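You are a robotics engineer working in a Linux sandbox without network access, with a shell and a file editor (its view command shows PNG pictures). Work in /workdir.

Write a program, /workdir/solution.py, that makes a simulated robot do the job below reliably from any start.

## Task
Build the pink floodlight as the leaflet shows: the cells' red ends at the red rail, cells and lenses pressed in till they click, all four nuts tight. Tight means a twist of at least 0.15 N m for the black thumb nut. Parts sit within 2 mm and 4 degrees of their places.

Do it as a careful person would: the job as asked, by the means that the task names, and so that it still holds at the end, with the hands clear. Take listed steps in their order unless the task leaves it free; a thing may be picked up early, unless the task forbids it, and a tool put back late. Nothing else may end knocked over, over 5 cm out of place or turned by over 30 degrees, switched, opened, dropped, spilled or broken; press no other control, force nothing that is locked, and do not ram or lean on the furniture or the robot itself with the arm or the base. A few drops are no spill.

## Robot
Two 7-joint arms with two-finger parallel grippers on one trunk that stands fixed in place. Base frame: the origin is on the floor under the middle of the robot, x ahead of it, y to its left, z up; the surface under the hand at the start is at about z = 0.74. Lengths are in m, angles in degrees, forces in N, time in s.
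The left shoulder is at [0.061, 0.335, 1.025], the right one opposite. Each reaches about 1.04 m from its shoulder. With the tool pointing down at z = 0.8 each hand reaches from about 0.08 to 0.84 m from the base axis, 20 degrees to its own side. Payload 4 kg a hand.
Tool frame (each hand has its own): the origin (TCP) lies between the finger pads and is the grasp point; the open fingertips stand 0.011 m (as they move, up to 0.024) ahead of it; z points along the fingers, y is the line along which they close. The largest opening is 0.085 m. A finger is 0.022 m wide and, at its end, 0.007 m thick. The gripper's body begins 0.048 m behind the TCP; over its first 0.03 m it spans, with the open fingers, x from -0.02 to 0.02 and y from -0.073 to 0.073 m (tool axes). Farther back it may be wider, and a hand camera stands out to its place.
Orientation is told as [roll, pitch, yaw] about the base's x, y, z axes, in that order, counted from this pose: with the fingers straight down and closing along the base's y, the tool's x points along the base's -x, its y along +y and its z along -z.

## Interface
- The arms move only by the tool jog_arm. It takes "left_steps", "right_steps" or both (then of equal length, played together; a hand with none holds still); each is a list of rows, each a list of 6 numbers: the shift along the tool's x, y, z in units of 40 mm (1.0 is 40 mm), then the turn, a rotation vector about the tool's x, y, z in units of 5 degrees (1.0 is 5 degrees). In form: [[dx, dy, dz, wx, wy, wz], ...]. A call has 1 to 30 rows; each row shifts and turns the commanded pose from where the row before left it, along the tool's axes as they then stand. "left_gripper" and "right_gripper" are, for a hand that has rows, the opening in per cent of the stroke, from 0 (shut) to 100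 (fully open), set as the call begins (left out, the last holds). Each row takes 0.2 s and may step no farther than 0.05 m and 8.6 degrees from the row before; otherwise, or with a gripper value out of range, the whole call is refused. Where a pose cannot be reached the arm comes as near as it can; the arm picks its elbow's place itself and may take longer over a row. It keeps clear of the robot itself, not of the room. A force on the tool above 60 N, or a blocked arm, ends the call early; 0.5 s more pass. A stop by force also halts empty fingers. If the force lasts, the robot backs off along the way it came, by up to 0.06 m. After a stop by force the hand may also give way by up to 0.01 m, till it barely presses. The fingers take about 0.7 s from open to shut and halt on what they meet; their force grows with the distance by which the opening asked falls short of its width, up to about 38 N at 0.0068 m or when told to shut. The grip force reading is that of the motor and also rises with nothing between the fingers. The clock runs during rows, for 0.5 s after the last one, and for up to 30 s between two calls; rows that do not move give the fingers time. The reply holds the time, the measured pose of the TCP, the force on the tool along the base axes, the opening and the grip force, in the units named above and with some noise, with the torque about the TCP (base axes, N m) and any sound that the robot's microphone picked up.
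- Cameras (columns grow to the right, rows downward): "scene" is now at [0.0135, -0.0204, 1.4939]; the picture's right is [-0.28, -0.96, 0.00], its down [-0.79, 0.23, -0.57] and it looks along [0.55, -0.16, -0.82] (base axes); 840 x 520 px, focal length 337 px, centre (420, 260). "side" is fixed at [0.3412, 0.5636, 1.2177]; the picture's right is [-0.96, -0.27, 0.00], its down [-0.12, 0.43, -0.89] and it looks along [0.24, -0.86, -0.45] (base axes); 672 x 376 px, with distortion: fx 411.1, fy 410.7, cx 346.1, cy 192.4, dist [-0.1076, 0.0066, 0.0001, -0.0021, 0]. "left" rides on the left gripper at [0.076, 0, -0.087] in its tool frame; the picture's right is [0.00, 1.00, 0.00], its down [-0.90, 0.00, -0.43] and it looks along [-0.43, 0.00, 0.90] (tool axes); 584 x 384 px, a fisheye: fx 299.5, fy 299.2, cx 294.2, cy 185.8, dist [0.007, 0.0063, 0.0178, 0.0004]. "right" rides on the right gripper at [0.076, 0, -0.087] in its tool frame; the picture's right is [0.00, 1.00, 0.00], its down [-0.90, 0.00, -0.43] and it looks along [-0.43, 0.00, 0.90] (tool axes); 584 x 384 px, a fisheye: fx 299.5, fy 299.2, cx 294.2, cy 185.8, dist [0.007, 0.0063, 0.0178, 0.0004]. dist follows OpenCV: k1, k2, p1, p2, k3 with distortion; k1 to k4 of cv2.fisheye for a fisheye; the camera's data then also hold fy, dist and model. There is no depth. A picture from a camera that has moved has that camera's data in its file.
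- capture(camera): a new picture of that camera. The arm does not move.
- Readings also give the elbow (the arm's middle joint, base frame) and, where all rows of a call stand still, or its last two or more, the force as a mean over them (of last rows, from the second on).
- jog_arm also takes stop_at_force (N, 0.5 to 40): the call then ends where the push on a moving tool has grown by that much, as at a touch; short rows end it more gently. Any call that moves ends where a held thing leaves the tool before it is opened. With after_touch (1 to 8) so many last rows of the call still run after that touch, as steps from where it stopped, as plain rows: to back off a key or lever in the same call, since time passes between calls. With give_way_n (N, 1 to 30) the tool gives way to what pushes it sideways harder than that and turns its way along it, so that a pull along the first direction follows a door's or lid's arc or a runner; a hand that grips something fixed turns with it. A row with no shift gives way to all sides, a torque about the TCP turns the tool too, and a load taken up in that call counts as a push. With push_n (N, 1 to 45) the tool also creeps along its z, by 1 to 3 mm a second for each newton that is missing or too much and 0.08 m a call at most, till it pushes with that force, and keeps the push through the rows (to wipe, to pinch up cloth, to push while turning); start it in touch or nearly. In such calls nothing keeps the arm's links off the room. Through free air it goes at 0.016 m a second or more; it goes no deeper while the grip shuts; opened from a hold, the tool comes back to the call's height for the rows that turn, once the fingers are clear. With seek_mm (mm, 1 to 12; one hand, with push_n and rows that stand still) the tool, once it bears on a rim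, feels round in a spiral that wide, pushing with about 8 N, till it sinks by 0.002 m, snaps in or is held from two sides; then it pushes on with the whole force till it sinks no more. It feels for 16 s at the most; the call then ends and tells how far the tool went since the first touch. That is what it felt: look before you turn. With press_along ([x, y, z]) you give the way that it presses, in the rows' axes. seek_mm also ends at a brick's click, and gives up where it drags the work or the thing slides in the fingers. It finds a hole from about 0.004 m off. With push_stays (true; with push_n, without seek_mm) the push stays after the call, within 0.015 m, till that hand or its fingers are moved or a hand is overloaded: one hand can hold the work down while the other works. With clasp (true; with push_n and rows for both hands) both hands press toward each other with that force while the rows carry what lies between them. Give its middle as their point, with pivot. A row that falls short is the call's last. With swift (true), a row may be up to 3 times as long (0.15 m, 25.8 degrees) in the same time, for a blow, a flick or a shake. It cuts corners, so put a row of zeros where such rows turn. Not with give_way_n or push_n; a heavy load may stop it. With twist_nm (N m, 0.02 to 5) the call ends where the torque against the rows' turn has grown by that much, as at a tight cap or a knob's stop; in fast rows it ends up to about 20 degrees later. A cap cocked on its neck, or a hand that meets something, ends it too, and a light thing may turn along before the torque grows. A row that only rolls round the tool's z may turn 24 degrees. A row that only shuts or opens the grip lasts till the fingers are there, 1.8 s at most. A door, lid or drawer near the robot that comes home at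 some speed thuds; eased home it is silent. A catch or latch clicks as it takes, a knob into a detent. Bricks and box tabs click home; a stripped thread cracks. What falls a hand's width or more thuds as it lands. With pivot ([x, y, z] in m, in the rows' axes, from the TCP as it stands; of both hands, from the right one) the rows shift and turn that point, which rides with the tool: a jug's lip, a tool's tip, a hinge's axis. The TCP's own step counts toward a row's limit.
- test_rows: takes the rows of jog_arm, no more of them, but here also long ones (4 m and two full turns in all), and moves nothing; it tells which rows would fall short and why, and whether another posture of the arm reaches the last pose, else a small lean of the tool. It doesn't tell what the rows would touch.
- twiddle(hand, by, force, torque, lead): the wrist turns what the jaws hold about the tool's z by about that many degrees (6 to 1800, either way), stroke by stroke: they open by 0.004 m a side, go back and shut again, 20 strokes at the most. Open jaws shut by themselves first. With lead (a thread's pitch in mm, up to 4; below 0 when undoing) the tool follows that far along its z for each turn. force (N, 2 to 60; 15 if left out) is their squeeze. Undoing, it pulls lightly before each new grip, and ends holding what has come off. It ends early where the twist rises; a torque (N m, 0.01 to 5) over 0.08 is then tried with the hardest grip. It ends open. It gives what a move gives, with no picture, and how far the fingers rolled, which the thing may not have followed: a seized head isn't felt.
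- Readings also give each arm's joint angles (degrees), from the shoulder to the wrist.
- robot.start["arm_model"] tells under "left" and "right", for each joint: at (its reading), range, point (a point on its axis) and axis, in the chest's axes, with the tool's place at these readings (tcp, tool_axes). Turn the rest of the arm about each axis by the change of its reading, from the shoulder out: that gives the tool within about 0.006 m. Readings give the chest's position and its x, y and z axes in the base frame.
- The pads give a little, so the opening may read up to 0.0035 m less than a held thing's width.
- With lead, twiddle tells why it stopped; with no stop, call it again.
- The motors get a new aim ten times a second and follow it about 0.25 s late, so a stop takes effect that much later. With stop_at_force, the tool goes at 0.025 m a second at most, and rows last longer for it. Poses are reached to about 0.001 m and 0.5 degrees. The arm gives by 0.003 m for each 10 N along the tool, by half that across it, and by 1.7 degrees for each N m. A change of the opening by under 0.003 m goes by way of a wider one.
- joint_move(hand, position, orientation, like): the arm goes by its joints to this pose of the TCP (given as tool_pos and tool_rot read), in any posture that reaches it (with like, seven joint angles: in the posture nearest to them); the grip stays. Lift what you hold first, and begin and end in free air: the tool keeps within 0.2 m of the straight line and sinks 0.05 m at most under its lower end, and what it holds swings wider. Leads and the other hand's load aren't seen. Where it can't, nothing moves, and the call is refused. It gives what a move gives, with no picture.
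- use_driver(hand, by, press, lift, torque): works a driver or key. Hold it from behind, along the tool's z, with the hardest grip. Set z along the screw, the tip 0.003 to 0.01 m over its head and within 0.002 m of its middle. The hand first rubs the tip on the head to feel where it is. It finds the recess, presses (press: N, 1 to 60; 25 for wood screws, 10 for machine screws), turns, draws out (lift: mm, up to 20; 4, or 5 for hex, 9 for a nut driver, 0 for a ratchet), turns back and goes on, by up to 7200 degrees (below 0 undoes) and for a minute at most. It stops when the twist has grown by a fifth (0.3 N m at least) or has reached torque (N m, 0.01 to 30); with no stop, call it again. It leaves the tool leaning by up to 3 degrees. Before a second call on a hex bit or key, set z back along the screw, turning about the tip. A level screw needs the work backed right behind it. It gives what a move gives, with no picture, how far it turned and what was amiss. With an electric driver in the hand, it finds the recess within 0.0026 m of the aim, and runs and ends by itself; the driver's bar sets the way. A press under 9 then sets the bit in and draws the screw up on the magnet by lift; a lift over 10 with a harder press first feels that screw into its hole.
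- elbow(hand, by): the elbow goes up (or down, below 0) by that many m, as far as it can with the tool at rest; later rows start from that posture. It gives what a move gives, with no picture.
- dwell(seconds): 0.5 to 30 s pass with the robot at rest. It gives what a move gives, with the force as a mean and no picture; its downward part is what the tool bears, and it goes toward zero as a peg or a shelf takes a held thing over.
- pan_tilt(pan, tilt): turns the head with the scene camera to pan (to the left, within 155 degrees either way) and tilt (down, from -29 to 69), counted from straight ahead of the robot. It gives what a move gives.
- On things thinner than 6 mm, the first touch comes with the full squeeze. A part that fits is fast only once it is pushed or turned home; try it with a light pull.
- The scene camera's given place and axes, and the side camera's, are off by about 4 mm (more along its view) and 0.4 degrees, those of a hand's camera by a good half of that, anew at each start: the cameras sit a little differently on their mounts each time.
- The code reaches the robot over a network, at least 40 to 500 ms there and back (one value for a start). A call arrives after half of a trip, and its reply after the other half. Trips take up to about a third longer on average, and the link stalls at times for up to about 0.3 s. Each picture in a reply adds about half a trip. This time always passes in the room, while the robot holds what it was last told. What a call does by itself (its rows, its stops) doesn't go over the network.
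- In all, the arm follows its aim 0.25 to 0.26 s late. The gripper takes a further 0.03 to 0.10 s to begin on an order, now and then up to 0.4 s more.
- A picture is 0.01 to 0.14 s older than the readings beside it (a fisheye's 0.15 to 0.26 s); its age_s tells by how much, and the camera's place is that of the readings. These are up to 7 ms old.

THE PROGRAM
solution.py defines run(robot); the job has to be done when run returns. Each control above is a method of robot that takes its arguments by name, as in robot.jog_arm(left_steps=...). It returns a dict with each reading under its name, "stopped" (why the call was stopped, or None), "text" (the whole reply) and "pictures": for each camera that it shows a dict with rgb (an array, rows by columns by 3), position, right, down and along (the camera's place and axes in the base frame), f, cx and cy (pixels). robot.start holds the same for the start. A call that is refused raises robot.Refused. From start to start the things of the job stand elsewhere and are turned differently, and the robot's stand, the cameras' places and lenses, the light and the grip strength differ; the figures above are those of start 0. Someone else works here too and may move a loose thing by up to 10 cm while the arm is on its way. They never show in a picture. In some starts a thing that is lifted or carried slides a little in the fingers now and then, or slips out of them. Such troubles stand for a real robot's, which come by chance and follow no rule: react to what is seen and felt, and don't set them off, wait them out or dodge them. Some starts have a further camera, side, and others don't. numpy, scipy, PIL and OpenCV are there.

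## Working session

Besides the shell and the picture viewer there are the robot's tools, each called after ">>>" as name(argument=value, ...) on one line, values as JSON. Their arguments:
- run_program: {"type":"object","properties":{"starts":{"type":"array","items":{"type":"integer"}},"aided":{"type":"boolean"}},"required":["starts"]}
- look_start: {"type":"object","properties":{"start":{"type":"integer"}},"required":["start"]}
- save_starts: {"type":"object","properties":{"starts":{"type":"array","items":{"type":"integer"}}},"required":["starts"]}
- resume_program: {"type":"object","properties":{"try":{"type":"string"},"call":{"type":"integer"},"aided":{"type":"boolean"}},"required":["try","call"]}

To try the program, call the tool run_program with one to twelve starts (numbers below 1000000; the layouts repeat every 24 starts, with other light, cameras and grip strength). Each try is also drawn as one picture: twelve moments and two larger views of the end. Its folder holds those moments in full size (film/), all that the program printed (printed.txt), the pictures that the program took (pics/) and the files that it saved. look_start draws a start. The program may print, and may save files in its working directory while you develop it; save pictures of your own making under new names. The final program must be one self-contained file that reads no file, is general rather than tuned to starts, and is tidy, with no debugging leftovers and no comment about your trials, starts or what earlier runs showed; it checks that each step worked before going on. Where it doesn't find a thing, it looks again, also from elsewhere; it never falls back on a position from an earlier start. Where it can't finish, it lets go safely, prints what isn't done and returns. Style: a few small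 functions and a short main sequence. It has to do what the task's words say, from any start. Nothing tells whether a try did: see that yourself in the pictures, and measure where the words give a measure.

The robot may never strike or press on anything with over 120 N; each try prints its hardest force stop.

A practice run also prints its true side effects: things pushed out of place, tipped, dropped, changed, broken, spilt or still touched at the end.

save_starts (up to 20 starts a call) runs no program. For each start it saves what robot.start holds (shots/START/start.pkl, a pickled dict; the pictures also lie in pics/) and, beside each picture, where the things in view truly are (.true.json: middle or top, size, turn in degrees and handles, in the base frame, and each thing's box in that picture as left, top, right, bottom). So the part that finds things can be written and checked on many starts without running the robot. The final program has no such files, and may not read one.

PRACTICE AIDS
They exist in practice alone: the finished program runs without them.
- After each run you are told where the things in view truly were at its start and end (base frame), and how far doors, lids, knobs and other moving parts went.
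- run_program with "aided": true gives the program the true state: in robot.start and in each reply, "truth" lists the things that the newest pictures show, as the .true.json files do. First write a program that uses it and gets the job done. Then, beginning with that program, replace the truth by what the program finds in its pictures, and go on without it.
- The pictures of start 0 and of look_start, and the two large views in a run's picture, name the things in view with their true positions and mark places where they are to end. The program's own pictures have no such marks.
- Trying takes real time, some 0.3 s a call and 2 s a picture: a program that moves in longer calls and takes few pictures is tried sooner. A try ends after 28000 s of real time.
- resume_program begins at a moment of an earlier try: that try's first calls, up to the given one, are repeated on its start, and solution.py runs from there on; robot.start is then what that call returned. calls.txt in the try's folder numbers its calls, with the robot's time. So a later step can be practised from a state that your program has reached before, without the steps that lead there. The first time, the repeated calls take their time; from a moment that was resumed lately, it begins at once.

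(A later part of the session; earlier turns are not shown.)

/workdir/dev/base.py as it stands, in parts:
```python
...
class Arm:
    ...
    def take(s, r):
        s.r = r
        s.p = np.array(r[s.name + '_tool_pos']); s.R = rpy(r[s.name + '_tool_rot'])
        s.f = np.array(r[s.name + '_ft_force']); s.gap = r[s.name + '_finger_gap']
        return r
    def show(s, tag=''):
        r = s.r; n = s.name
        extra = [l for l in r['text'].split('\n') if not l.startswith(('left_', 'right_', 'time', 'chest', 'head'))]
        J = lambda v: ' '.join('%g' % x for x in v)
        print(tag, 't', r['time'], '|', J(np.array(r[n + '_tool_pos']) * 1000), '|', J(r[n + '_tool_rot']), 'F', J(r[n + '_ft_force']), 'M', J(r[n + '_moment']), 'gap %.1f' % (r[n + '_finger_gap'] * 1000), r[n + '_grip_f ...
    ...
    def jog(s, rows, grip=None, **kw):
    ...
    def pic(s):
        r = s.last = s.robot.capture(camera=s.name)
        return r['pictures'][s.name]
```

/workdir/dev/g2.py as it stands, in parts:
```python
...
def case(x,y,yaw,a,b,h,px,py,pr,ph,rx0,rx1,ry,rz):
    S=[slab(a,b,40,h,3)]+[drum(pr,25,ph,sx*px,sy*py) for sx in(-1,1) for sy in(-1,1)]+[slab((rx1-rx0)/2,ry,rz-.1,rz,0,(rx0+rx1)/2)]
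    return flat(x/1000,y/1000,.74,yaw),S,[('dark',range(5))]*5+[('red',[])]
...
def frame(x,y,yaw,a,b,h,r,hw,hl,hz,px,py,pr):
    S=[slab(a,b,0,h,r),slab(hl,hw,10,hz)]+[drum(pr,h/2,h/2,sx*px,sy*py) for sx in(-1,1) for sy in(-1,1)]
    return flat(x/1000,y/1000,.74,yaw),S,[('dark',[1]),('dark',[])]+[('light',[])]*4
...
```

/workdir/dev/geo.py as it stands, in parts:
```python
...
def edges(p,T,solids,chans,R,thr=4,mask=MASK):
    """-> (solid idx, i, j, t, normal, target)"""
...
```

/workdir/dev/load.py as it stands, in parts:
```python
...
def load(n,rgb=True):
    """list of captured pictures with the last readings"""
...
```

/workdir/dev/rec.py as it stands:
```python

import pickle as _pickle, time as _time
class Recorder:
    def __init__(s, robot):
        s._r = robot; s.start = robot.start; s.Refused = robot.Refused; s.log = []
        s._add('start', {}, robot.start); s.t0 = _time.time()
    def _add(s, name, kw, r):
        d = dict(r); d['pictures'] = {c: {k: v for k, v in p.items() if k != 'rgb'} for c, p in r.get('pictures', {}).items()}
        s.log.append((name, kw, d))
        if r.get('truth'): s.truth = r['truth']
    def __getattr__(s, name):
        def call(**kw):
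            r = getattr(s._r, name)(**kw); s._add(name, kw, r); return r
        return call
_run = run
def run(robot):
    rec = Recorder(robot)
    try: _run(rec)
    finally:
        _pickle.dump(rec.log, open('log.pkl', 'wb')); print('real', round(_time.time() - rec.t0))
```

>>> resume_program(try="runs/007_start0", call=82, aided=true)

```text
start 0: the program ran to its end; ended at 272 s after 40 calls; force stops 0; side effects: wf bezel is still touched; wf nut is still touched; picture: runs/009_start0/film.png
truly, at the start (base frame, m): floodlight case middle [0.683, -0.193, 0.775], turned -90.0 degrees; lamp board middle [0.528, -0.495, 0.748], turned 178.0 degrees; pink filter middle [0.72, -0.426, 0.746], turned -92.0 degrees; front frame middle [0.711, 0.03, 0.751], turned -86.0 degrees; lithium cell middle [0.483, 0.124, 0.749], turned -128.0 degrees; lithium cell middle [0.582, 0.067, 0.759], turned 91.0 degrees; lithium cell middle [0.49, 0.013, 0.749], turned 53.0 degrees; lamp lens middle [0.492, -0.092, 0.749], turned 11.0 degrees; lamp lens middle [0.471, -0.289, 0.749], turned -162.0 degrees; lamp lens middle [0.472, -0.186, 0.749], turned -113.0 degrees; lamp lens middle [0.557, -0.064, 0.749], turned -95.0 degrees; lamp lens middle [0.547, -0.123, 0.749], turned 150.0 degrees; lamp lens middle [0.578, -0.223, 0.749], turned -78.0 degrees; black thumb nut middle [0.485, -0.238, 0.748], turned -116.0 degrees; black thumb nut middle [0.479, -0.351, 0.748], turned -104.0 degrees; black thumb nut middle [0.622, -0.337, 0.748], turned -64.0 degrees
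truly, at the end (base frame, m): floodlight case middle [0.689, -0.197, 0.775], turned -95.0 degrees; pink filter middle [0.689, -0.197, 0.796], turned -95.0 degrees; front frame middle [0.689, -0.198, 0.807], turned -94.0 degrees; lithium cell middle [0.483, 0.124, 0.749], turned -128.0 degrees; lithium cell middle [0.582, 0.067, 0.759], turned 91.0 degrees; lithium cell middle [0.49, 0.013, 0.749], turned 53.0 degrees; lamp lens middle [0.492, -0.092, 0.749], turned 11.0 degrees; lamp lens middle [0.471, -0.289, 0.749], turned -162.0 degrees; lamp lens middle [0.472, -0.186, 0.749], turned -113.0 degrees; lamp lens middle [0.557, -0.064, 0.749], turned -95.0 degrees; lamp lens middle [0.578, -0.223, 0.749], turned -78.0 degrees; black thumb nut middle [0.485, -0.238, 0.748], turned -116.0 degrees; black thumb nut middle [0.641, -0.28, 0.81], turned -131.0 degrees; black thumb nut middle [0.622, -0.337, 0.748], turned -64.0 degrees; black thumb nut middle [0.58, -0.307, 0.748], turned -79.0 degrees; cell holder middle [0.582, 0.067, 0.747], turned -89.0 degrees
ed pose is now the measured one
347 [-0.4, 0.8, 0.5]
   T floodlight case [0.684, -0.194, 0.775] -91.0 0 [0.74, 0.81]
   T black thumb nut [0.641, -0.279, 0.809] -107.0 0 [0.801, 0.818]
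free t 240.2 | 640.6 -280 826.6 | -0.2 0.3 -110.2 F 1.1 -0.1 0.2 M -0.04 -0.01 -0.01 gap 34.8 0.2 E -0.6 -0.8 0 0.4 0.1 -0.2
grip t 242.4 | 640.5 -280 826.7 | -0.2 0.3 -110.2 F -0.5 -0.2 -0.2 M -0.1 0 0.03 gap 24.8 38.0 E -0.7 -0.8 0.1 0.4 0.1 -0.2
   T floodlight case [0.684, -0.194, 0.775] -91.0 0 [0.74, 0.81]
   T black thumb nut [0.641, -0.279, 0.809] -107.0 0 [0.801, 0.818]
tight t 244.9 | 640.3 -280 826.7 | -0.3 0.2 -113.1 F -0.7 0.5 0.4 M -0.1 -0.02 -0.01 gap 24.8 38.6 E -0.9 -0.8 0.1 0.3 0.2 -0.1
tight t 246.9 | 640.2 -280 826.7 | -0.2 0.3 -116.2 F -0.1 -1 0.3 M -0.02 -0.22 0.01 gap 24.8 37.7 E -1 -0.8 0.1 0.4 0 -0.2
tight t 248.9 | 640.2 -280.1 826.7 | -0.2 0.3 -119.2 F -1.2 -0.2 0.9 M 0.05 0.03 0.12 gap 24.8 37.2 E -1 -0.9 0.1 0.4 0 -0.2
tight t 250.8 | 640.1 -280.1 826.7 | -0.2 0.4 -122 F -1.2 -0.3 1.3 M -0.02 0.05 0.01 gap 24.8 38.0 E -1.1 -0.9 0.1 0.4 -0 0
tight t 252.8 | 640 -280.1 826.5 | -0.2 0.5 -125.2 F -0.4 0.1 -0.7 M -0.11 -0.17 0.07 gap 24.8 38.1 E -1.2 -0.9 -0.1 0.5 -0.1 -0.2
tight t 254.8 | 641.1 -279.5 826.4 | -0.4 0 -128.3 F -0.5 0.6 1.3 M -0.05 0.14 0.03 gap 24.8 38.0 E -0.1 -0.3 -0.1 0.2 0.3 -0.3
tight t 256.8 | 640.6 -279.6 826.4 | -0.3 0.2 -131.1 F -0.1 0.2 -0.1 M 0.02 0.13 -0.11 gap 24.8 38.4 E -0.6 -0.4 -0.1 0.3 0.1 -0.1
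tight t 258.7 | 640.6 -279.3 826.3 | -0.2 0.4 -134.1 F 0.3 1.8 0.4 M 0.03 -0.15 -0.06 gap 24.8 37.2 E -0.6 -0.1 -0.2 0.4 -0.1 -0.1
tight t 260.7 | 640.3 -279.6 826.4 | -0.2 0.4 -137.1 F -0.7 0.4 0.2 M 0.1 -0.04 0 gap 24.3 38.1 E -0.9 -0.4 -0.1 0.4 -0.2 -0.1
tight t 262.6 | 640.3 -280.5 826.4 | -0.2 0.5 -140.1 F -0.1 1.5 0.8 M 0.17 -0.12 -0.14 gap 24.3 37.5 E -0.9 -1.3 -0.1 0.5 -0.3 -0.1
tight t 265.4 | 640.9 -279.9 826.2 | -0.3 0.3 -143.5 F 0.5 -0.4 -0.3 M 0.06 -0.07 0 gap 24.3 38.0 E -0.3 -0.7 -0.3 0.4 -0.1 -0.5
tight t 267.4 | 640.6 -280 826.2 | -0.3 0.3 -146.4 F 0.9 0.8 -0.8 M 0.05 -0.19 -0.02 gap 23.8 37.5 E -0.6 -0.8 -0.3 0.4 -0.1 -0.4
tight t 269.3 | 640.8 -280.2 826.3 | -0.3 0.3 -149.1 F 1.6 0.5 0.6 M -0.1 -0.08 -0.13 gap 23.7 37.4 E -0.4 -1 -0.2 0.4 -0.1 -0.1
tight t 271.3 | 640.6 -280.1 826.5 | -0.3 0.3 -152.3 F -0.2 -0.8 0 M 0.08 -0.04 0 gap 23.3 37.9 E -0.6 -0.9 0 0.4 -0.1 -0.3
   T floodlight case [0.689, -0.197, 0.775] -95.0 0 [0.74, 0.81]
   T black thumb nut [0.641, -0.28, 0.81] -131.0 0 [0.801, 0.818]
real 497
```

```bash
cd /workdir && head -20 runs/009_start0/printed.txt | cut -c1-330
```

```text
L t 137.0 | 684.4 -107.3 860 | -0.1 24.8 140 F -0.2 -0.1 -0.3 M 0.02 0 0.01 gap 6.6 0.1 E 1.4 0.7 0 0.2 0.1 0
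L t 140.0 | 683.4 -109.1 827.7 | 0 25 140.1 F -0.2 0.2 1 M 0.05 0.02 0 gap 6.6 0.1 E 0.4 -1.1 0 -0 0 0.1 stopped in row 11 (left hand):
L t 142.3 | 682.9 -109 827.6 | 0 25.2 140.1 F -0.9 0.6 4.3 M 0.05 -0.03 -0.03 gap 6.6 0.2 E -0.1 -1 4.9 -0.1 -0.2 0.1
first t 146.0 | 641.1 -279.3 836.5 | 0.1 -0.2 20.1 F -0.4 -1.6 -0.1 M -0.01 -0.04 0.04 gap 23.1 38.4 E -0.1 -0.1 -0.1 0.2 -0.2 0.1
stroke t 159.4 | 640.6 -279.7 835.4 | 0.2 -0.2 20.2 F 0.2 0.2 2.2 M 0.01 -0.05 -0.03 gap 23.4 10.5 E -0.6 -0.5 -0.3 0.3 -0.1 0.2
82 [1.0, -0.1, 5.1]
stroke t 172.4 | 640.6 -279.5 833.8 | 0.2 -0.1 19.7 F -3.2 -0.3 2.6 M 0.01 0.09 -0.02 gap 23.2 12.5 E -0.6 -0.3 -1 0.2 -0 -0.3
122 [-0.2, 0.0, 5.1]
stroke t 185.7 | 640.8 -279.8 832 | 0 0 20 F -1 -2.5 0.2 M -0.04 0.03 -0.01 gap 23.3 12.1 E -0.4 -0.6 -1.9 0 0 0
162 [-1.0, -1.0, 5.0]
stroke t 198.9 | 641 -279.2 830.8 | 0.2 -0.1 20 F -1.8 -1.2 2.7 M 0.04 0.03 -0.01 gap 22.9 12.3 E -0.2 0 -2.2 0.2 -0 0
209 [0.0, 0.4, 4.7]
stroke t 212.0 | 640.9 -279.3 829.6 | 0.1 -0.2 20 F 0.2 -0.2 2 M 0.05 0.04 -0.02 gap 22.9 12.5 E -0.3 -0.1 -2.5 0.2 -0.2 0
256 [-0.9, 0.0, 5.8]
stroke t 225.2 | 640.4 -279.2 827.8 | 0.2 -0.2 19.9 F -2.1 0.5 2.3 M 0.08 0.11 -0.01 gap 23.5 9.7 E -0.8 0 -3.4 0.3 -0.1 -0.1
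303 [0.0, -1.2, 6.5]
stroke t 235.1 | 640.9 -279 826.6 | -0.2 0.3 -128.7 F 2.5 0.3 0.5 M -0.06 -0.02 -0.04 gap 23.1 10.0 E -0.3 0.2 0 0.2 0.5 -148.7 stopped in row 9 (right hand): the torque grew by the amount asked; the commanded pose is now the measured one
347 [-0.4, 0.8, 0.5]
   T floodlight case [0.684, -0.194, 0.775] -91.0 0 [0.74, 0.81]
   T black thumb nut [0.641, -0.279, 0.809] -107.0 0 [0.801, 0.818]
```

```bash
cd /workdir
grep -n "23[0-9]\." runs/009_start0/calls.txt
cat > dev/e7.py <<'E'
def truth(robot, *names):
    print('  T', [(t['centre'], t['yaw']) for t in robot.truth if any(n in t['name'] for n in names) and (t['centre'][2] > .76)])
def run(robot):
    L, R = Arm(robot, 'left'), Arm(robot, 'right')
    Z = [[0.0] * 6]
    L.jog(Z * 8, push_n=15, push_stays=True); L.show('L')
    R.jog(Z * 3, grip=0); R.show('grip')
    def tq(tag):
        m = [R.r['right_moment'][2]] + [R.take(robot.dwell(seconds=.5))['right_moment'][2] for _ in range(3)]
        print(tag, R.r['right_tool_rot'][2], m, R.gap, R.f, R.r['left_ft_force'], R.r.get('heard')); return np.mean(m)
    for i in range(16):
        R.jog([[0, 0, 0, 0, 0, .8]] * 2); m = tq('tight')
        if i % 4 == 3: R.pic(); truth(robot, 'nut', 'case')
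        if abs(m) > .8: break
    R.pic(); truth(robot, 'nut', 'case')
E
cat dev/base.py dev/e7.py dev/rec.py > solution.py
```

```text
100:100 231.4 s jog_arm
101:101 235.1 s jog_arm
102:102 235.4 s capture
103:103 237.1 s jog_arm
104:104 238.5 s jog_arm
```

>>> resume_program(try="runs/009_start0", call=101, aided=true)

```text
start 0: the program ran to its end; ended at 322 s after 71 calls; force stops 0; side effects: wf bezel is still touched; wf nut is still touched; picture: runs/010_start0/film.png
truly, at the start (base frame, m): floodlight case middle [0.683, -0.193, 0.775], turned -90.0 degrees; lamp board middle [0.528, -0.495, 0.748], turned 178.0 degrees; pink filter middle [0.72, -0.426, 0.746], turned -92.0 degrees; front frame middle [0.711, 0.03, 0.751], turned -86.0 degrees; lithium cell middle [0.483, 0.124, 0.749], turned -128.0 degrees; lithium cell middle [0.582, 0.067, 0.759], turned 91.0 degrees; lithium cell middle [0.49, 0.013, 0.749], turned 53.0 degrees; lamp lens middle [0.492, -0.092, 0.749], turned 11.0 degrees; lamp lens middle [0.471, -0.289, 0.749], turned -162.0 degrees; lamp lens middle [0.472, -0.186, 0.749], turned -113.0 degrees; lamp lens middle [0.557, -0.064, 0.749], turned -95.0 degrees; lamp lens middle [0.547, -0.123, 0.749], turned 150.0 degrees; lamp lens middle [0.578, -0.223, 0.749], turned -78.0 degrees; black thumb nut middle [0.485, -0.238, 0.748], turned -116.0 degrees; black thumb nut middle [0.479, -0.351, 0.748], turned -104.0 degrees; black thumb nut middle [0.622, -0.337, 0.748], turned -64.0 degrees
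truly, at the end (base frame, m): floodlight case middle [0.689, -0.191, 0.775], turned -98.0 degrees; pink filter middle [0.688, -0.191, 0.796], turned -98.0 degrees; front frame middle [0.689, -0.192, 0.807], turned -98.0 degrees; lithium cell middle [0.483, 0.124, 0.749], turned -128.0 degrees; lithium cell middle [0.582, 0.067, 0.759], turned 91.0 degrees; lithium cell middle [0.49, 0.013, 0.749], turned 53.0 degrees; lamp lens middle [0.492, -0.092, 0.749], turned 11.0 degrees; lamp lens middle [0.471, -0.289, 0.749], turned -162.0 degrees; lamp lens middle [0.472, -0.186, 0.749], turned -113.0 degrees; lamp lens middle [0.557, -0.064, 0.749], turned -95.0 degrees; lamp lens middle [0.578, -0.223, 0.749], turned -78.0 degrees; black thumb nut middle [0.485, -0.238, 0.748], turned -116.0 degrees; black thumb nut middle [0.635, -0.271, 0.809], turned -155.0 degrees; black thumb nut middle [0.622, -0.337, 0.748], turned -64.0 degrees; black thumb nut middle [0.58, -0.307, 0.748], turned -79.0 degrees; cell holder middle [0.582, 0.067, 0.747], turned -89.0 degrees
L t 237.5 | 689.2 -112.9 827.4 | -0.1 25.7 140.1 F -5 3.5 15.1 M 0.11 0.11 -0.04 gap 6.7 0.1 E 5.7 -4.2 0 -0.3 -0.4 -0.1
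grip t 239.1 | 640.3 -280.6 826.5 | -0.4 0.4 -128.8 F 0.6 -2.3 0 M -0.06 0.04 0 gap 23.2 35.4 E -0.8 -1.4 -0.1 0.2 0.1 -0.1
tight -137.0 [0.1, -0.05, 0.12, 0.16] 0.0232 [ 0.  -0.6  0.5] [-3.8, 3.8, 15.4] None
tight -144.7 [0.25, 0.11, 0.01, 0.07] 0.0227 [ 1.  -0.9  0.3] [-2.9, 3.0, 12.9] None
tight -152.7 [0.22, 0.17, 0.23, 0.11] 0.0233 [-2.6 -0.4 -0.1] [-1.8, 2.9, 12.8] None
tight -160.6 [0.44, 0.05, 0.16, 0.11] 0.0233 [-1.5  0.2 -0.2] [-2.2, 3.0, 15.1] None
  T [([0.686, -0.197, 0.775], -93.0), ([0.639, -0.28, 0.809], -136.0)]
tight -168.7 [0.55, 0.29, 0.32, 0.19] 0.0233 [-3.  0.  0.] [-1.3, 2.2, 14.6] None
tight -176.4 [0.51, 0.24, 0.03, 0.31] 0.0234 [-1.6  0.2 -0.1] [-1.3, 2.5, 14.7] None
tight 175.4 [0.46, 0.12, 0.17, 0.24] 0.0243 [-1.1 -0.7 -0.7] [-2.4, 2.6, 15.9] None
tight 167.2 [0.38, 0.18, 0.11, 0.25] 0.0248 [-0.3 -2.8  0.3] [-1.5, 2.5, 15.3] None
  T [([0.686, -0.198, 0.775], -95.0), ([0.636, -0.28, 0.809], -151.0)]
tight 159.0 [0.22, 0.29, 0.06, -0.02] 0.0248 [-0.4 -3.2 -0.1] [-0.2, 2.5, 15.0] None
tight 150.7 [0.19, 0.02, 0.14, -0.02] 0.0243 [-0.1 -4.4  0. ] [-0.5, 3.1, 15.1] None
tight 142.8 [0.17, -0.13, -0.13, 0.06] 0.0232 [-0.6 -4.2  0.5] [-0.7, 2.7, 16.0] None
tight 135.4 [0.57, 0.37, 0.36, 0.4] 0.0236 [-3.3 -4.4  0.5] [-0.6, 3.3, 14.8] None
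  T [([0.685, -0.196, 0.775], -97.0), ([0.633, -0.276, 0.809], -153.0)]
tight 127.6 [0.54, 0.27, 0.27, 0.33] 0.0241 [-3.4 -5.5  0. ] [0.6, 2.8, 14.1] None
tight 119.6 [0.45, 0.3, 0.25, 0.28] 0.0245 [-2.8 -5.3  0.4] [0.2, 3.5, 14.8] None
tight 111.2 [0.13, 0.14, 0.11, 0.11] 0.0229 [-2.7 -8.1  0.2] [0.1, 4.4, 14.6] None
tight 103.2 [0.24, 0.23, 0.17, 0.19] 0.022 [-4.8 -8.6  0. ] [0.7, 4.0, 15.6] None
  T [([0.689, -0.191, 0.775], -98.0), ([0.635, -0.271, 0.809], -155.0)]
  T [([0.689, -0.191, 0.775], -98.0), ([0.635, -0.271, 0.809], -155.0)]
real 443
```

```bash
cd /workdir
mkdir -p src && cat > src/1_parts.py <<'E'
"""Builds the pink floodlight: cells, lamp board, lenses, filter, frame, thumb nuts.

The head camera finds the parts roughly. The hand cameras, calibrated on the
lenses, measure them by fitting their outlines: on the bench, in the fingers
and in the case. Poses are 4x4 matrices in the base frame, in metres.
"""
from collections import namedtuple
from itertools import product

import cv2
import numpy as np
from numpy.linalg import inv, norm
from scipy import ndimage
from scipy.optimize import least_squares
from scipy.spatial.transform import Rotation

MM = 0.001
UP = np.array([0.0, 0.0, 1.0])
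BENCH = 0.74                    # rough height of the bench; the calibration refines it


class Failed(Exception):
    """A step did not work."""


# ---------------------------------------------------------------- geometry

def pose(place=(0, 0, 0), yaw=0.0, pitch=0.0, roll=0.0):
    T = np.eye(4)
    T[:3, :3] = Rotation.from_euler('xyz', [roll, pitch, yaw], degrees=True).as_matrix()
    T[:3, 3] = place
    return T


def nudge(x):
    """The small motion of x[:3] millimetres and the rotation vector x[3:6] in degrees."""
    T = np.eye(4)
    T[:3, :3] = cv2.Rodrigues(np.radians(np.array(x[3:6], float)))[0]
    T[:3, 3] = np.multiply(x[:3], MM)
    return T


def apply(T, points):
    return np.asarray(points) @ T[:3, :3].T + T[:3, 3]


def raised(T, height):
    T = T.copy()
    T[2, 3] += height
    return T


def turned(T, rotvec):
    """T turned about its own origin by a rotation vector in base axes (radians)."""
    T = T.copy()
    T[:3, :3] = cv2.Rodrigues(np.array(rotvec, float))[0] @ T[:3, :3]
    return T


def wrap(angle, period=360):
    return (angle + period / 2) % period - period / 2


def heading(vector):
    return np.degrees(np.arctan2(vector[1], vector[0]))


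def angle_between(a, b):
    return np.degrees(np.arccos(np.clip(a @ b / (norm(a) * norm(b)), -1, 1)))


def apart(A, B):
    """The level distance between two poses."""
    return norm(A[:2, 3] - B[:2, 3])


# ---------------------------------------------------------------- the parts

# A tone is a typical colour and the mix of r, g, b that drops at its outline.
GREY = np.array([1, 1, 1]) / 3
TONES = {'dark': ((50, 50, 54), -GREY), 'black': ((12, 12, 12), -1.5 * GREY),
         'dot': ((110, 130, 145), -GREY), 'glass': ((180, 198, 215), GREY),
         'white': ((205, 205, 200), GREY), 'steel': ((150, 150, 155), GREY),
         'mat': ((105, 120, 116), GREY), 'red': ((175, 40, 40), (1, -0.7, -0.1)),
         'pink': ((175, 55, 130), (0.7, -0.7, 0)), 'blue': ((45, 120, 185), (-0.7, 0, 0.7)),
         'green': ((45, 115, 65), (-1, 1, 0)), 'yellow': ((210, 180, 50), (0.3, 0.3, -0.8))}

# A shape is a convex body. It hides the outlines of shapes in its own and in lower layers.
Shape = namedtuple('Shape', 'points tone layer traced', defaults=(0, True))

# top: the height of the face seen from above. period: the turn after which it looks the same.
# grips: (turn of the fingers' closing line from the part's y, width there, reluctance).
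# floor: how low the fingertips may reach. entry: the height over its seat at which it
# first can touch. press: the force that clicks it in.
Part = namedtuple('Part', 'name shapes top period grips floor entry press',
                  defaults=((), 0, 0, 0))


def slab(a, b, low, high, r=0.0, at=(0, 0)):
    """The corners of a box with half sides a and b and corner radius r, given in mm."""
    t = np.radians(np.arange(0, 91, 15))
    arc = np.c_[a - r + r * np.cos(t), b - r + r * np.sin(t)]
    rim = np.vstack([arc * sign for sign in product((1, -1), (1, -1))]) + at
    return np.unique([(x, y, z) for x, y in rim for z in (low, high)], axis=0) * MM


def drum(r, low, high, at=(0, 0)):
    return slab(r, r, low, high, r, at)


def roller(r, start, end):
    """A cylinder that lies along x."""
    return apply(pose((0, 0, r * MM), pitch=90), drum(r, start, end))


BAYS = [(0, -38), (0, 38), (0, 0)]
SOCKETS = list(product((24, -24), (0, 40, -40)))
STUDS = list(product((42, -42), (-86, 86)))
SEAT = {'cell': 8 * MM, 'board': 28 * MM, 'lens': 30 * MM, 'filter': 49 * MM,
        'frame': 56 * MM, 'nut': 67 * MM}
NUT_HOME = 61 * MM
THREAD_PITCH = 1 * MM
ALL_ROUND = range(0, 180, 15)

CELL = Part('cell', [Shape(roller(9, -32.5, 18), 'blue'), Shape(roller(9, 19, 32.5), 'red')],
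            12 * MM, 360, [(0, 18 * MM, 0)], 4 * MM, 14 * MM, 16)
BOARD = Part('board', [Shape(slab(47, 67, 0, 2, 3), 'green'),
                       *[Shape(drum(14, 2, 2, at), 'dark', 1, False) for at in SOCKETS],
                       *[Shape(drum(7, 2.3, 2.3, at), 'white', 2) for at in SOCKETS],
                       *[Shape(drum(2.8, 2.3, 2.3, at), 'yellow', 3) for at in SOCKETS],
                       Shape(slab(6, 28, 2, 17), 'steel', 4, False)],
             2 * MM, 180, [(90, 12 * MM, 0), (0, 56 * MM, 12)], 8.3 * MM, 29 * MM)
LENS = Part('lens', [Shape(drum(10.9, 16.8, 16.8), 'glass'), Shape(drum(3.4, 18.4, 18.4), 'dot', 1)],
            18.4 * MM, 0, [(turn, 21.6 * MM, 0) for turn in ALL_ROUND], 7 * MM, 7 * MM, 10)
FILTER = Part('filter', [Shape(slab(51, 71, 0, 2.7, 3), 'pink')],
              3 * MM, 180, [(90, 6 * MM, 0), (0, 40 * MM, 12)], 4.3 * MM, 8 * MM)
FRAME = Part('frame', [Shape(slab(56, 97.8, 0, 5, 9), 'dark'),
                       Shape(slab(43, 62, 5, 5), 'mat', 1, False),
                       Shape(slab(55, 6, 5, 22), 'dark', 2, False)],
             5 * MM, 180, [(0, 12 * MM, 0)], 7.5 * MM, 15 * MM)
NUT = Part('nut', [Shape(drum(12.6, 6.5, 16.5), 'dark'), Shape(drum(3.6, 16.6, 16.6), 'black', 1)],
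           16.6 * MM, 0, [(turn, 24 * MM, 0) for turn in ALL_ROUND], 6 * MM, 4 * MM)


def case_showing(*inside):
    """The case as it looks with these shapes uppermost in it."""
    walls = [Shape(slab(54.5, 74.5, 0, 56, 4), 'dark')]
    posts = [Shape(drum(8, 0, 56, at), 'dark') for at in STUDS]
    return Part('case', walls + posts + list(inside), 56 * MM, 180)


OPEN_CASE = case_showing(Shape(slab(5, 56, 12, 24.5, at=(39, 0)), 'red', 1))._replace(period=360)
CASE_WITH_BOARD = case_showing(Shape(slab(42, 62, 30, 30), 'green', 1, False))
CASE_WITH_FILTER = case_showing(Shape(slab(51, 71, 52, 52), 'pink', 1, False))
CLOSED_CASE = Part('case', [Shape(slab(54.5, 74.5, 0, 56, 4), 'dark', -1, False),
                            Shape(slab(56, 97.8, 56, 61, 9), 'dark'),
                            Shape(slab(43, 62, 61, 61), 'pink', 1),
                            Shape(slab(55, 6, 61, 78), 'dark', 2, False)], 61 * MM, 180)


def tip_length(gap):
    """How far the fingertips stand ahead of the TCP at this opening."""
    return np.interp(gap, [0.02, 0.04, 0.06, 0.085], [0.0242, 0.0225, 0.0186, 0.011])


def gripper_bodies(gap):
    """The fingers, their links and the palm as convex bodies in the tool frame."""
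    g, tip = gap / 2 / MM, tip_length(gap) / MM
    pad = slab(11.5, 4, tip - 38, tip, at=(0, g + 4))
    back = slab(8, 4, tip - 38, tip - 4, at=(0, g + 11))
    links = np.vstack([slab(20, 14, tip - 50, tip - 39, at=(0, g + 17)),
                       slab(20, 30, -70, -70, at=(0, 40))])
    side = [pad, back, links]
    return side + [body * (1, -1, 1) for body in side] + [slab(36, 45, -80, -66)]


E
cat > src/2_vision.py <<'E'
# ---------------------------------------------------------------- seeing

def camera_pose(picture):
    T = np.eye(4)
    T[:3] = np.column_stack([picture[key] for key in ('right', 'down', 'along', 'position')])
    return T


class View:
    """A picture, the pose of its camera and a mask of what is hidden in it."""

    def __init__(self, picture, camera, tool=None):
        self.rgb = np.asarray(picture['rgb'], np.float32)
        self.camera, self.tool = camera, tool
        self.focal = np.array([picture['f'], picture.get('fy', picture['f'])])
        self.centre = np.array([picture['cx'], picture['cy']])
        self.fisheye = picture.get('model') == 'fisheye'
        self.dist = picture.get('dist', np.zeros(5))
        self.hidden = np.zeros(self.rgb.shape[:2], np.uint8)

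    def pixels(self, points):
        local = (np.asarray(points) - self.camera[:3, 3]) @ self.camera[:3, :3]
        side, depth = norm(local[..., :2], axis=-1) + 1e-12, np.maximum(local[..., 2], 1e-3)
        if self.fisheye:
            r, terms = np.arctan2(side, depth), self.dist
        else:
            r, terms = side / depth, self.dist[:2]
        r = r * (1 + sum(k * r ** (2 * i + 2) for i, k in enumerate(terms)))
        return self.centre + self.focal * local[..., :2] * (r / side)[..., None]

    def flat(self, points):
        """Where a pinhole camera would show the points: straight edges stay straight."""
        local = (points - self.camera[:3, 3]) @ self.camera[:3, :3]
        return self.focal * local[:, :2] / np.maximum(local[:, 2:], 2e-3)

    def outline(self, body):
        """The corners on the outline of a convex body, points along it, and their tangents."""
        order = cv2.convexHull(self.flat(body).astype(np.float32), returnPoints=False)[:, 0]
        corners = body[np.append(order, order[0])]
        run = np.r_[0, np.cumsum(norm(np.diff(self.pixels(corners), axis=0), axis=1) + 1e-6)]
        count = int(np.clip(run[-1] / 4, 20, 300))
        at = np.interp((np.arange(count) + 0.5) / count * run[-1], run, np.arange(len(run)))
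        tangents = np.diff(corners, axis=0)[at.astype(int)]
        return corners, corners[at.astype(int)] + tangents * (at % 1)[:, None], tangents

    def hide(self, bodies):
        for body in bodies:
            polygon = self.pixels(self.outline(body)[1]).round().astype(np.int32)
            cv2.fillPoly(self.hidden, [polygon], 1)
            cv2.polylines(self.hidden, [polygon], True, 1, 5)

    def shows(self, pixels):
        pixels = np.float32(pixels).reshape(-1, pixels.shape[-2], 2)
        clear = np.pad(1 - self.hidden[3:-3, 3:-3], 3)
        return cv2.remap(clear, pixels, None, cv2.INTER_NEAREST).squeeze() > 0

    def from_above(self, middle, span, step):
        """The picture laid onto a level plane: its colours, places and what is in view."""
        x, y = [np.arange(-half, half, step) for half in np.broadcast_to(span, 2)]
        places = np.stack(np.meshgrid(x, y, [0.0], indexing='ij'), -1)[:, :, 0] + middle
        pixels = np.float32(self.pixels(places))
        blur = max(0.3, 0.4 * step * self.focal[0] / norm(middle - self.camera[:3, 3]))
        rgb = cv2.remap(cv2.GaussianBlur(self.rgb, (0, 0), blur), pixels, None, cv2.INTER_LINEAR)
        return rgb, places, self.shows(pixels)


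def contrasts(rgb):
    """Brightness and two colour differences, on a scale that the light's strength only shifts."""
    mix = [[0.33, 1.0, -0.6], [0.34, -1.0, -0.6], [0.33, 0.0, 1.2]]
    return np.float32(np.log(np.float32(rgb) + 20) @ mix)


def sketch(part, yaw, slant, step):
    """The part on the mat, as View.from_above shows it to a camera that looks along slant."""
    extent = max(norm(shape.points[:, :2], axis=1).max() for shape in part.shapes)
    half = int((extent + 7 * MM) / step)
    image = np.full((6 * half + 3, 6 * half + 3, 3), TONES['mat'][0], np.uint8)
    for shape in sorted(part.shapes, key=lambda shape: shape.layer):
        points = apply(pose(yaw=yaw), shape.points)
        level = points[:, :2] - (points[:, 2:] - part.top) * slant[:2] / slant[2]
        corners = np.int32((level[:, ::-1] / step * 3 + 3 * half + 1).round())
        cv2.fillConvexPoly(image, cv2.convexHull(corners), TONES[shape.tone][0])
    return cv2.resize(image, (2 * half + 1,) * 2, interpolation=cv2.INTER_AREA)


def detect(view, part, foot, span, least=0.45):
    """Rough poses of all that looks like the part within span of foot: [(score, pose)], best first."""
    extent = max(norm(shape.points[:, :2], axis=1).max() for shape in part.shapes)
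    step = np.clip(extent / 20, 1.2 * MM, 3 * MM)
    slant = foot + part.top * UP - view.camera[:3, 3]
    rgb, places, seen = view.from_above(foot + part.top * UP, np.add(span, extent + 0.01), step)
    if not seen.any():
        return []
    rgb[~seen] = np.median(rgb[seen], axis=0)
    image, blur = contrasts(rgb), max(0.5, 0.8 * norm(slant) / view.focal[0] / step)
    yaws, scores = np.arange(0, max(part.period, 1), 6), []
    for yaw in yaws:
        model = contrasts(cv2.GaussianBlur(sketch(part, yaw, slant, step), (0, 0), blur))
        model -= model.mean(axis=(0, 1))
        strength = cv2.matchTemplate(image, model, cv2.TM_CCORR) / (model ** 2).sum()
        likeness = cv2.matchTemplate(image, model, cv2.TM_CCOEFF_NORMED)
        scores.append(np.pad(likeness * np.clip(2 * strength, 0, 1), len(model) // 2))
    best, turn, found = np.max(scores, axis=0), np.argmax(scores, axis=0), []
    while best.max() > least and len(found) < 12:
        at = np.unravel_index(best.argmax(), best.shape)
        found.append((best[at], pose(places[at] - part.top * UP, yaws[turn[at]])))
        best[norm(places - places[at], axis=-1) < max(0.018, 0.6 * extent)] = 0
    return found


def inside(polygon, points, margin):
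    """Which points lie in a closed convex polygon that is grown by margin."""
    sides = np.diff(polygon, axis=0)
    outward = sides[:, ::-1] * (1, -1) / (norm(sides, axis=1, keepdims=True) + 1e-9)
    return (((points[:, None] - polygon[:-1]) * outward).sum(axis=2) < margin).all(axis=1)


Edges = namedtuple('Edges', 'view tone points normals pixels sought')


def find_edges(view, part, T, reach):
    """Seeks the picture's edges within reach pixels of the outlines of the part at T."""
    outlines = [view.outline(apply(T, shape.points)) for shape in part.shapes]
    polygons = [view.flat(corners) for corners, _, _ in outlines]
    offsets, found = np.arange(-reach - 1.5, reach + 1.6, 0.2), []
    for shape, (_, points, tangents) in zip(part.shapes, outlines):
        if not shape.traced:
            continue
        pixels = view.pixels(points)
        keep = view.shows(pixels)
        for other, polygon in zip(part.shapes, polygons):
            if other is not shape and other.layer >= shape.layer:
                keep &= ~inside(polygon, view.flat(points), 1.5)
        if not keep.any():
            continue
        points, pixels = points[keep], pixels[keep]
        normals = (view.pixels(points + 0.01 * tangents[keep]) - pixels)[:, ::-1] * (1, -1)
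        normals /= norm(normals, axis=1, keepdims=True) + 1e-12
        across = np.float32(pixels[:, None] + normals[:, None] * offsets[:, None])
        profile = cv2.remap(view.rgb, across, None, cv2.INTER_CUBIC, borderMode=cv2.BORDER_REPLICATE)
        drop = -5 * ndimage.gaussian_filter1d(profile @ TONES[shape.tone][1], 3, order=1, mode='nearest')
        peaks = (drop == ndimage.maximum_filter1d(drop, 5)) & (abs(offsets) <= reach) & (drop > 2.5)
        merit = drop * peaks * view.shows(across) * np.exp(-0.5 * (offsets / reach) ** 2)
        hit = merit.max(axis=1) > 0
        found.append(Edges(view, shape.tone, apply(inv(T), points[hit]), normals[hit],
                           across[hit, merit.argmax(axis=1)[hit]], len(points)))
    return found


def misfit(edges, T):
    return ((edges.view.pixels(apply(T, edges.points)) - edges.pixels) * edges.normals).sum(axis=1)


def agreement(found, T):
    """The share of the outlines at which the pictures show an edge; each tone counts alike."""
    shares = []
    for tone in {edges.tone for edges in found}:
        alike = [edges for edges in found if edges.tone == tone]
        met = sum((abs(misfit(edges, T)) < 1.0).sum() for edges in alike)
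        shares.append(met / max(10, sum(edges.sought for edges in alike)))
    return np.mean(shares) if shares else 0.0


def fit(views, part, guess, doubt, reach=8, axes=None):
    """Fits the part's outlines to the views and returns its pose and their agreement.

    doubt tells how far the guess may be off along and about the given axes (mm, degrees).
    """
    axes = guess if axes is None else axes
    local, scale, x = inv(axes) @ guess, np.append(doubt, 0.3), np.zeros(7)

    def posed(x):
        return axes @ nudge(x * scale) @ local

    def errors(x):
        return np.concatenate([misfit(edges, posed(x)) for edges in found]) + x[6] * scale[6]

    for radius in (reach, max(2, 0.6 * reach), max(2, 0.3 * reach), 1.5):
        found = [edges for view in views for edges in find_edges(view, part, posed(x), radius)]
        if sum(len(edges.points) for edges in found) < 8:
            return guess, 0.0
        now = errors(x)
        slopes = np.column_stack([(errors(x + 1e-3 * d) - now) / 1e-3 for d in np.eye(7)])
        change = np.zeros(7)
        for width in np.geomspace(radius, radius / 4, 8):
            weights = 1 / (1 + ((now + slopes @ change) / width) ** 2) / (0.1 + 0.003 * len(now))
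            change = -np.linalg.solve(slopes.T * weights @ slopes + np.eye(7), slopes.T * weights @ now + x)
        x = x + change
    return posed(x), agreement(found, posed(x))


def clearance_map(view, middle, span, step, ignore=()):
    """For each place on the bench, the distance to the nearest thing that is not bare mat.

    ignore lists bodies that are taken to be bare mat.
    """
    rgb, places, seen = view.from_above(middle, span, step)
    image = contrasts(cv2.GaussianBlur(rgb, (0, 0), 0.8))
    greyish = seen & (norm(image[..., 1:] - contrasts(TONES['mat'][0])[1:], axis=-1) < 0.2)
    off = image - np.median(image[greyish if greyish.any() else seen], axis=0)
    bare = ~seen | (abs(off[..., 0]) < 0.33) & (norm(off[..., 1:], axis=-1) < 0.12)
    for body in ignore:
        polygon = view.flat(view.outline(body)[0])
        bare |= inside(polygon, view.flat(places.reshape(-1, 3)), 0).reshape(bare.shape)
    return places, ndimage.distance_transform_edt(np.pad(bare, 1))[1:-1, 1:-1] * step


E
cat > dev/mk.sh <<'E'
#!/bin/bash
# mk.sh [extra dev files...]: builds solution.py
cd /workdir; cat src/*.py > dev/sol.py; cat src/*.py "$@" > solution.py
E
chmod +x dev/mk.sh; dev/mk.sh
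cat > dev/t1.py <<'E'
from sol import *
import pickle,json,glob,time,sys
N={'floodlight case':OPEN_CASE,'lamp board':BOARD,'pink filter':FILTER,'front frame':FRAME,'lithium cell':CELL,'lamp lens':LENS,'black thumb nut':NUT}
for s in range(0,24,2):
    d=pickle.load(open(f'shots/{s}/start.pkl','rb')); p=d['pictures']['scene']; v=View(p,camera_pose(p))
    th={(t['name'],tuple(t['centre'])):t for f in glob.glob(f'shots/{s}/pics/*.true.json') for t in json.load(open(f))['things']}.values()
    out=[];t0=time.time()
    for n,part in N.items():
        if part is OPEN_CASE: f=detect(v,part,np.array([.65,0,.74]),(.3,.6)); c=f[0][1][:3,3]
        else: f=detect(v,part,c-[.09,0,0],(.21,.5))
        tt=[t for t in th if t['name']==n]; good=[];bad=[]
        for sc,T in f:
            m=[t for t in tt if norm(T[:2,3]-t['centre'][:2])<.025 and (not part.period or abs(wrap(heading(T[:,0])-t['yaw']-90,part.period))<15 or t['tilt']>90)]
            (good if m else bad).append(sc)
            if m: tt.remove(m[0])
        out.append(f"{part.name} {'MISS ' if tt else ''}{min(good,default=0):.2f}/"+','.join('%.2f'%b for b in bad[:2 if part is NUT else 1]))
    print(s,' '.join(out),round(time.time()-t0,1))
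E
python3 dev/t1.py
```

```text
0 case 0.77/0.54 board 0.65/ filter 0.94/ frame 0.73/ cell 0.77/0.51 lens 0.92/0.72 nut 0.91/0.93,0.88 7.5
2 case 0.76/0.47 board 0.71/ filter MISS 0.00/ frame 0.57/ cell 0.61/0.70 lens 0.86/0.62 nut 0.82/0.85,0.80 7.3
4 case 0.74/0.47 board 0.65/ filter MISS 0.00/ frame 0.76/ cell 0.60/0.73 lens 0.91/0.73 nut 0.84/0.87,0.81 7.8
6 case 0.77/0.48 board 0.80/ filter 0.68/ frame 0.48/ cell MISS 0.70/0.61 lens 0.88/0.67 nut 0.79/0.89,0.79 7.9
8 case 0.77/0.49 board 0.78/ filter 0.87/ frame 0.55/ cell 0.76/0.70 lens 0.92/0.69 nut 0.93/0.92,0.86 8.0
10 case 0.78/0.50 board 0.70/ filter 0.93/ frame MISS 0.00/ cell 0.64/0.61 lens 0.91/0.71 nut 0.86/0.92,0.80 8.0
12 case 0.75/0.47 board 0.75/ filter 0.69/ frame 0.68/ cell 0.76/0.55 lens 0.76/0.70 nut 0.83/0.83,0.65 8.0
14 case 0.78/0.47 board 0.78/ filter 0.78/ frame 0.67/ cell 0.59/0.59 lens 0.91/0.71 nut 0.90/0.90,0.87 7.8
16 case 0.78/0.49 board 0.70/ filter 0.93/ frame 0.64/ cell 0.67/0.55 lens 0.91/0.68 nut 0.85/0.89,0.74 7.9
18 case 0.77/0.47 board 0.73/ filter 0.77/ frame 0.59/ cell 0.74/0.67 lens 0.93/0.73 nut 0.87/0.89,0.78 7.8
20 case 0.76/0.49 board 0.77/ filter 0.74/ frame 0.61/ cell 0.67/0.67 lens 0.84/0.68 nut 0.82/0.82,0.63 7.9
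22 case 0.76/0.50 board 0.78/ filter 0.94/ frame 0.64/ cell 0.75/0.57 lens 0.91/0.70 nut 0.91/0.91,0.72 7.9
```

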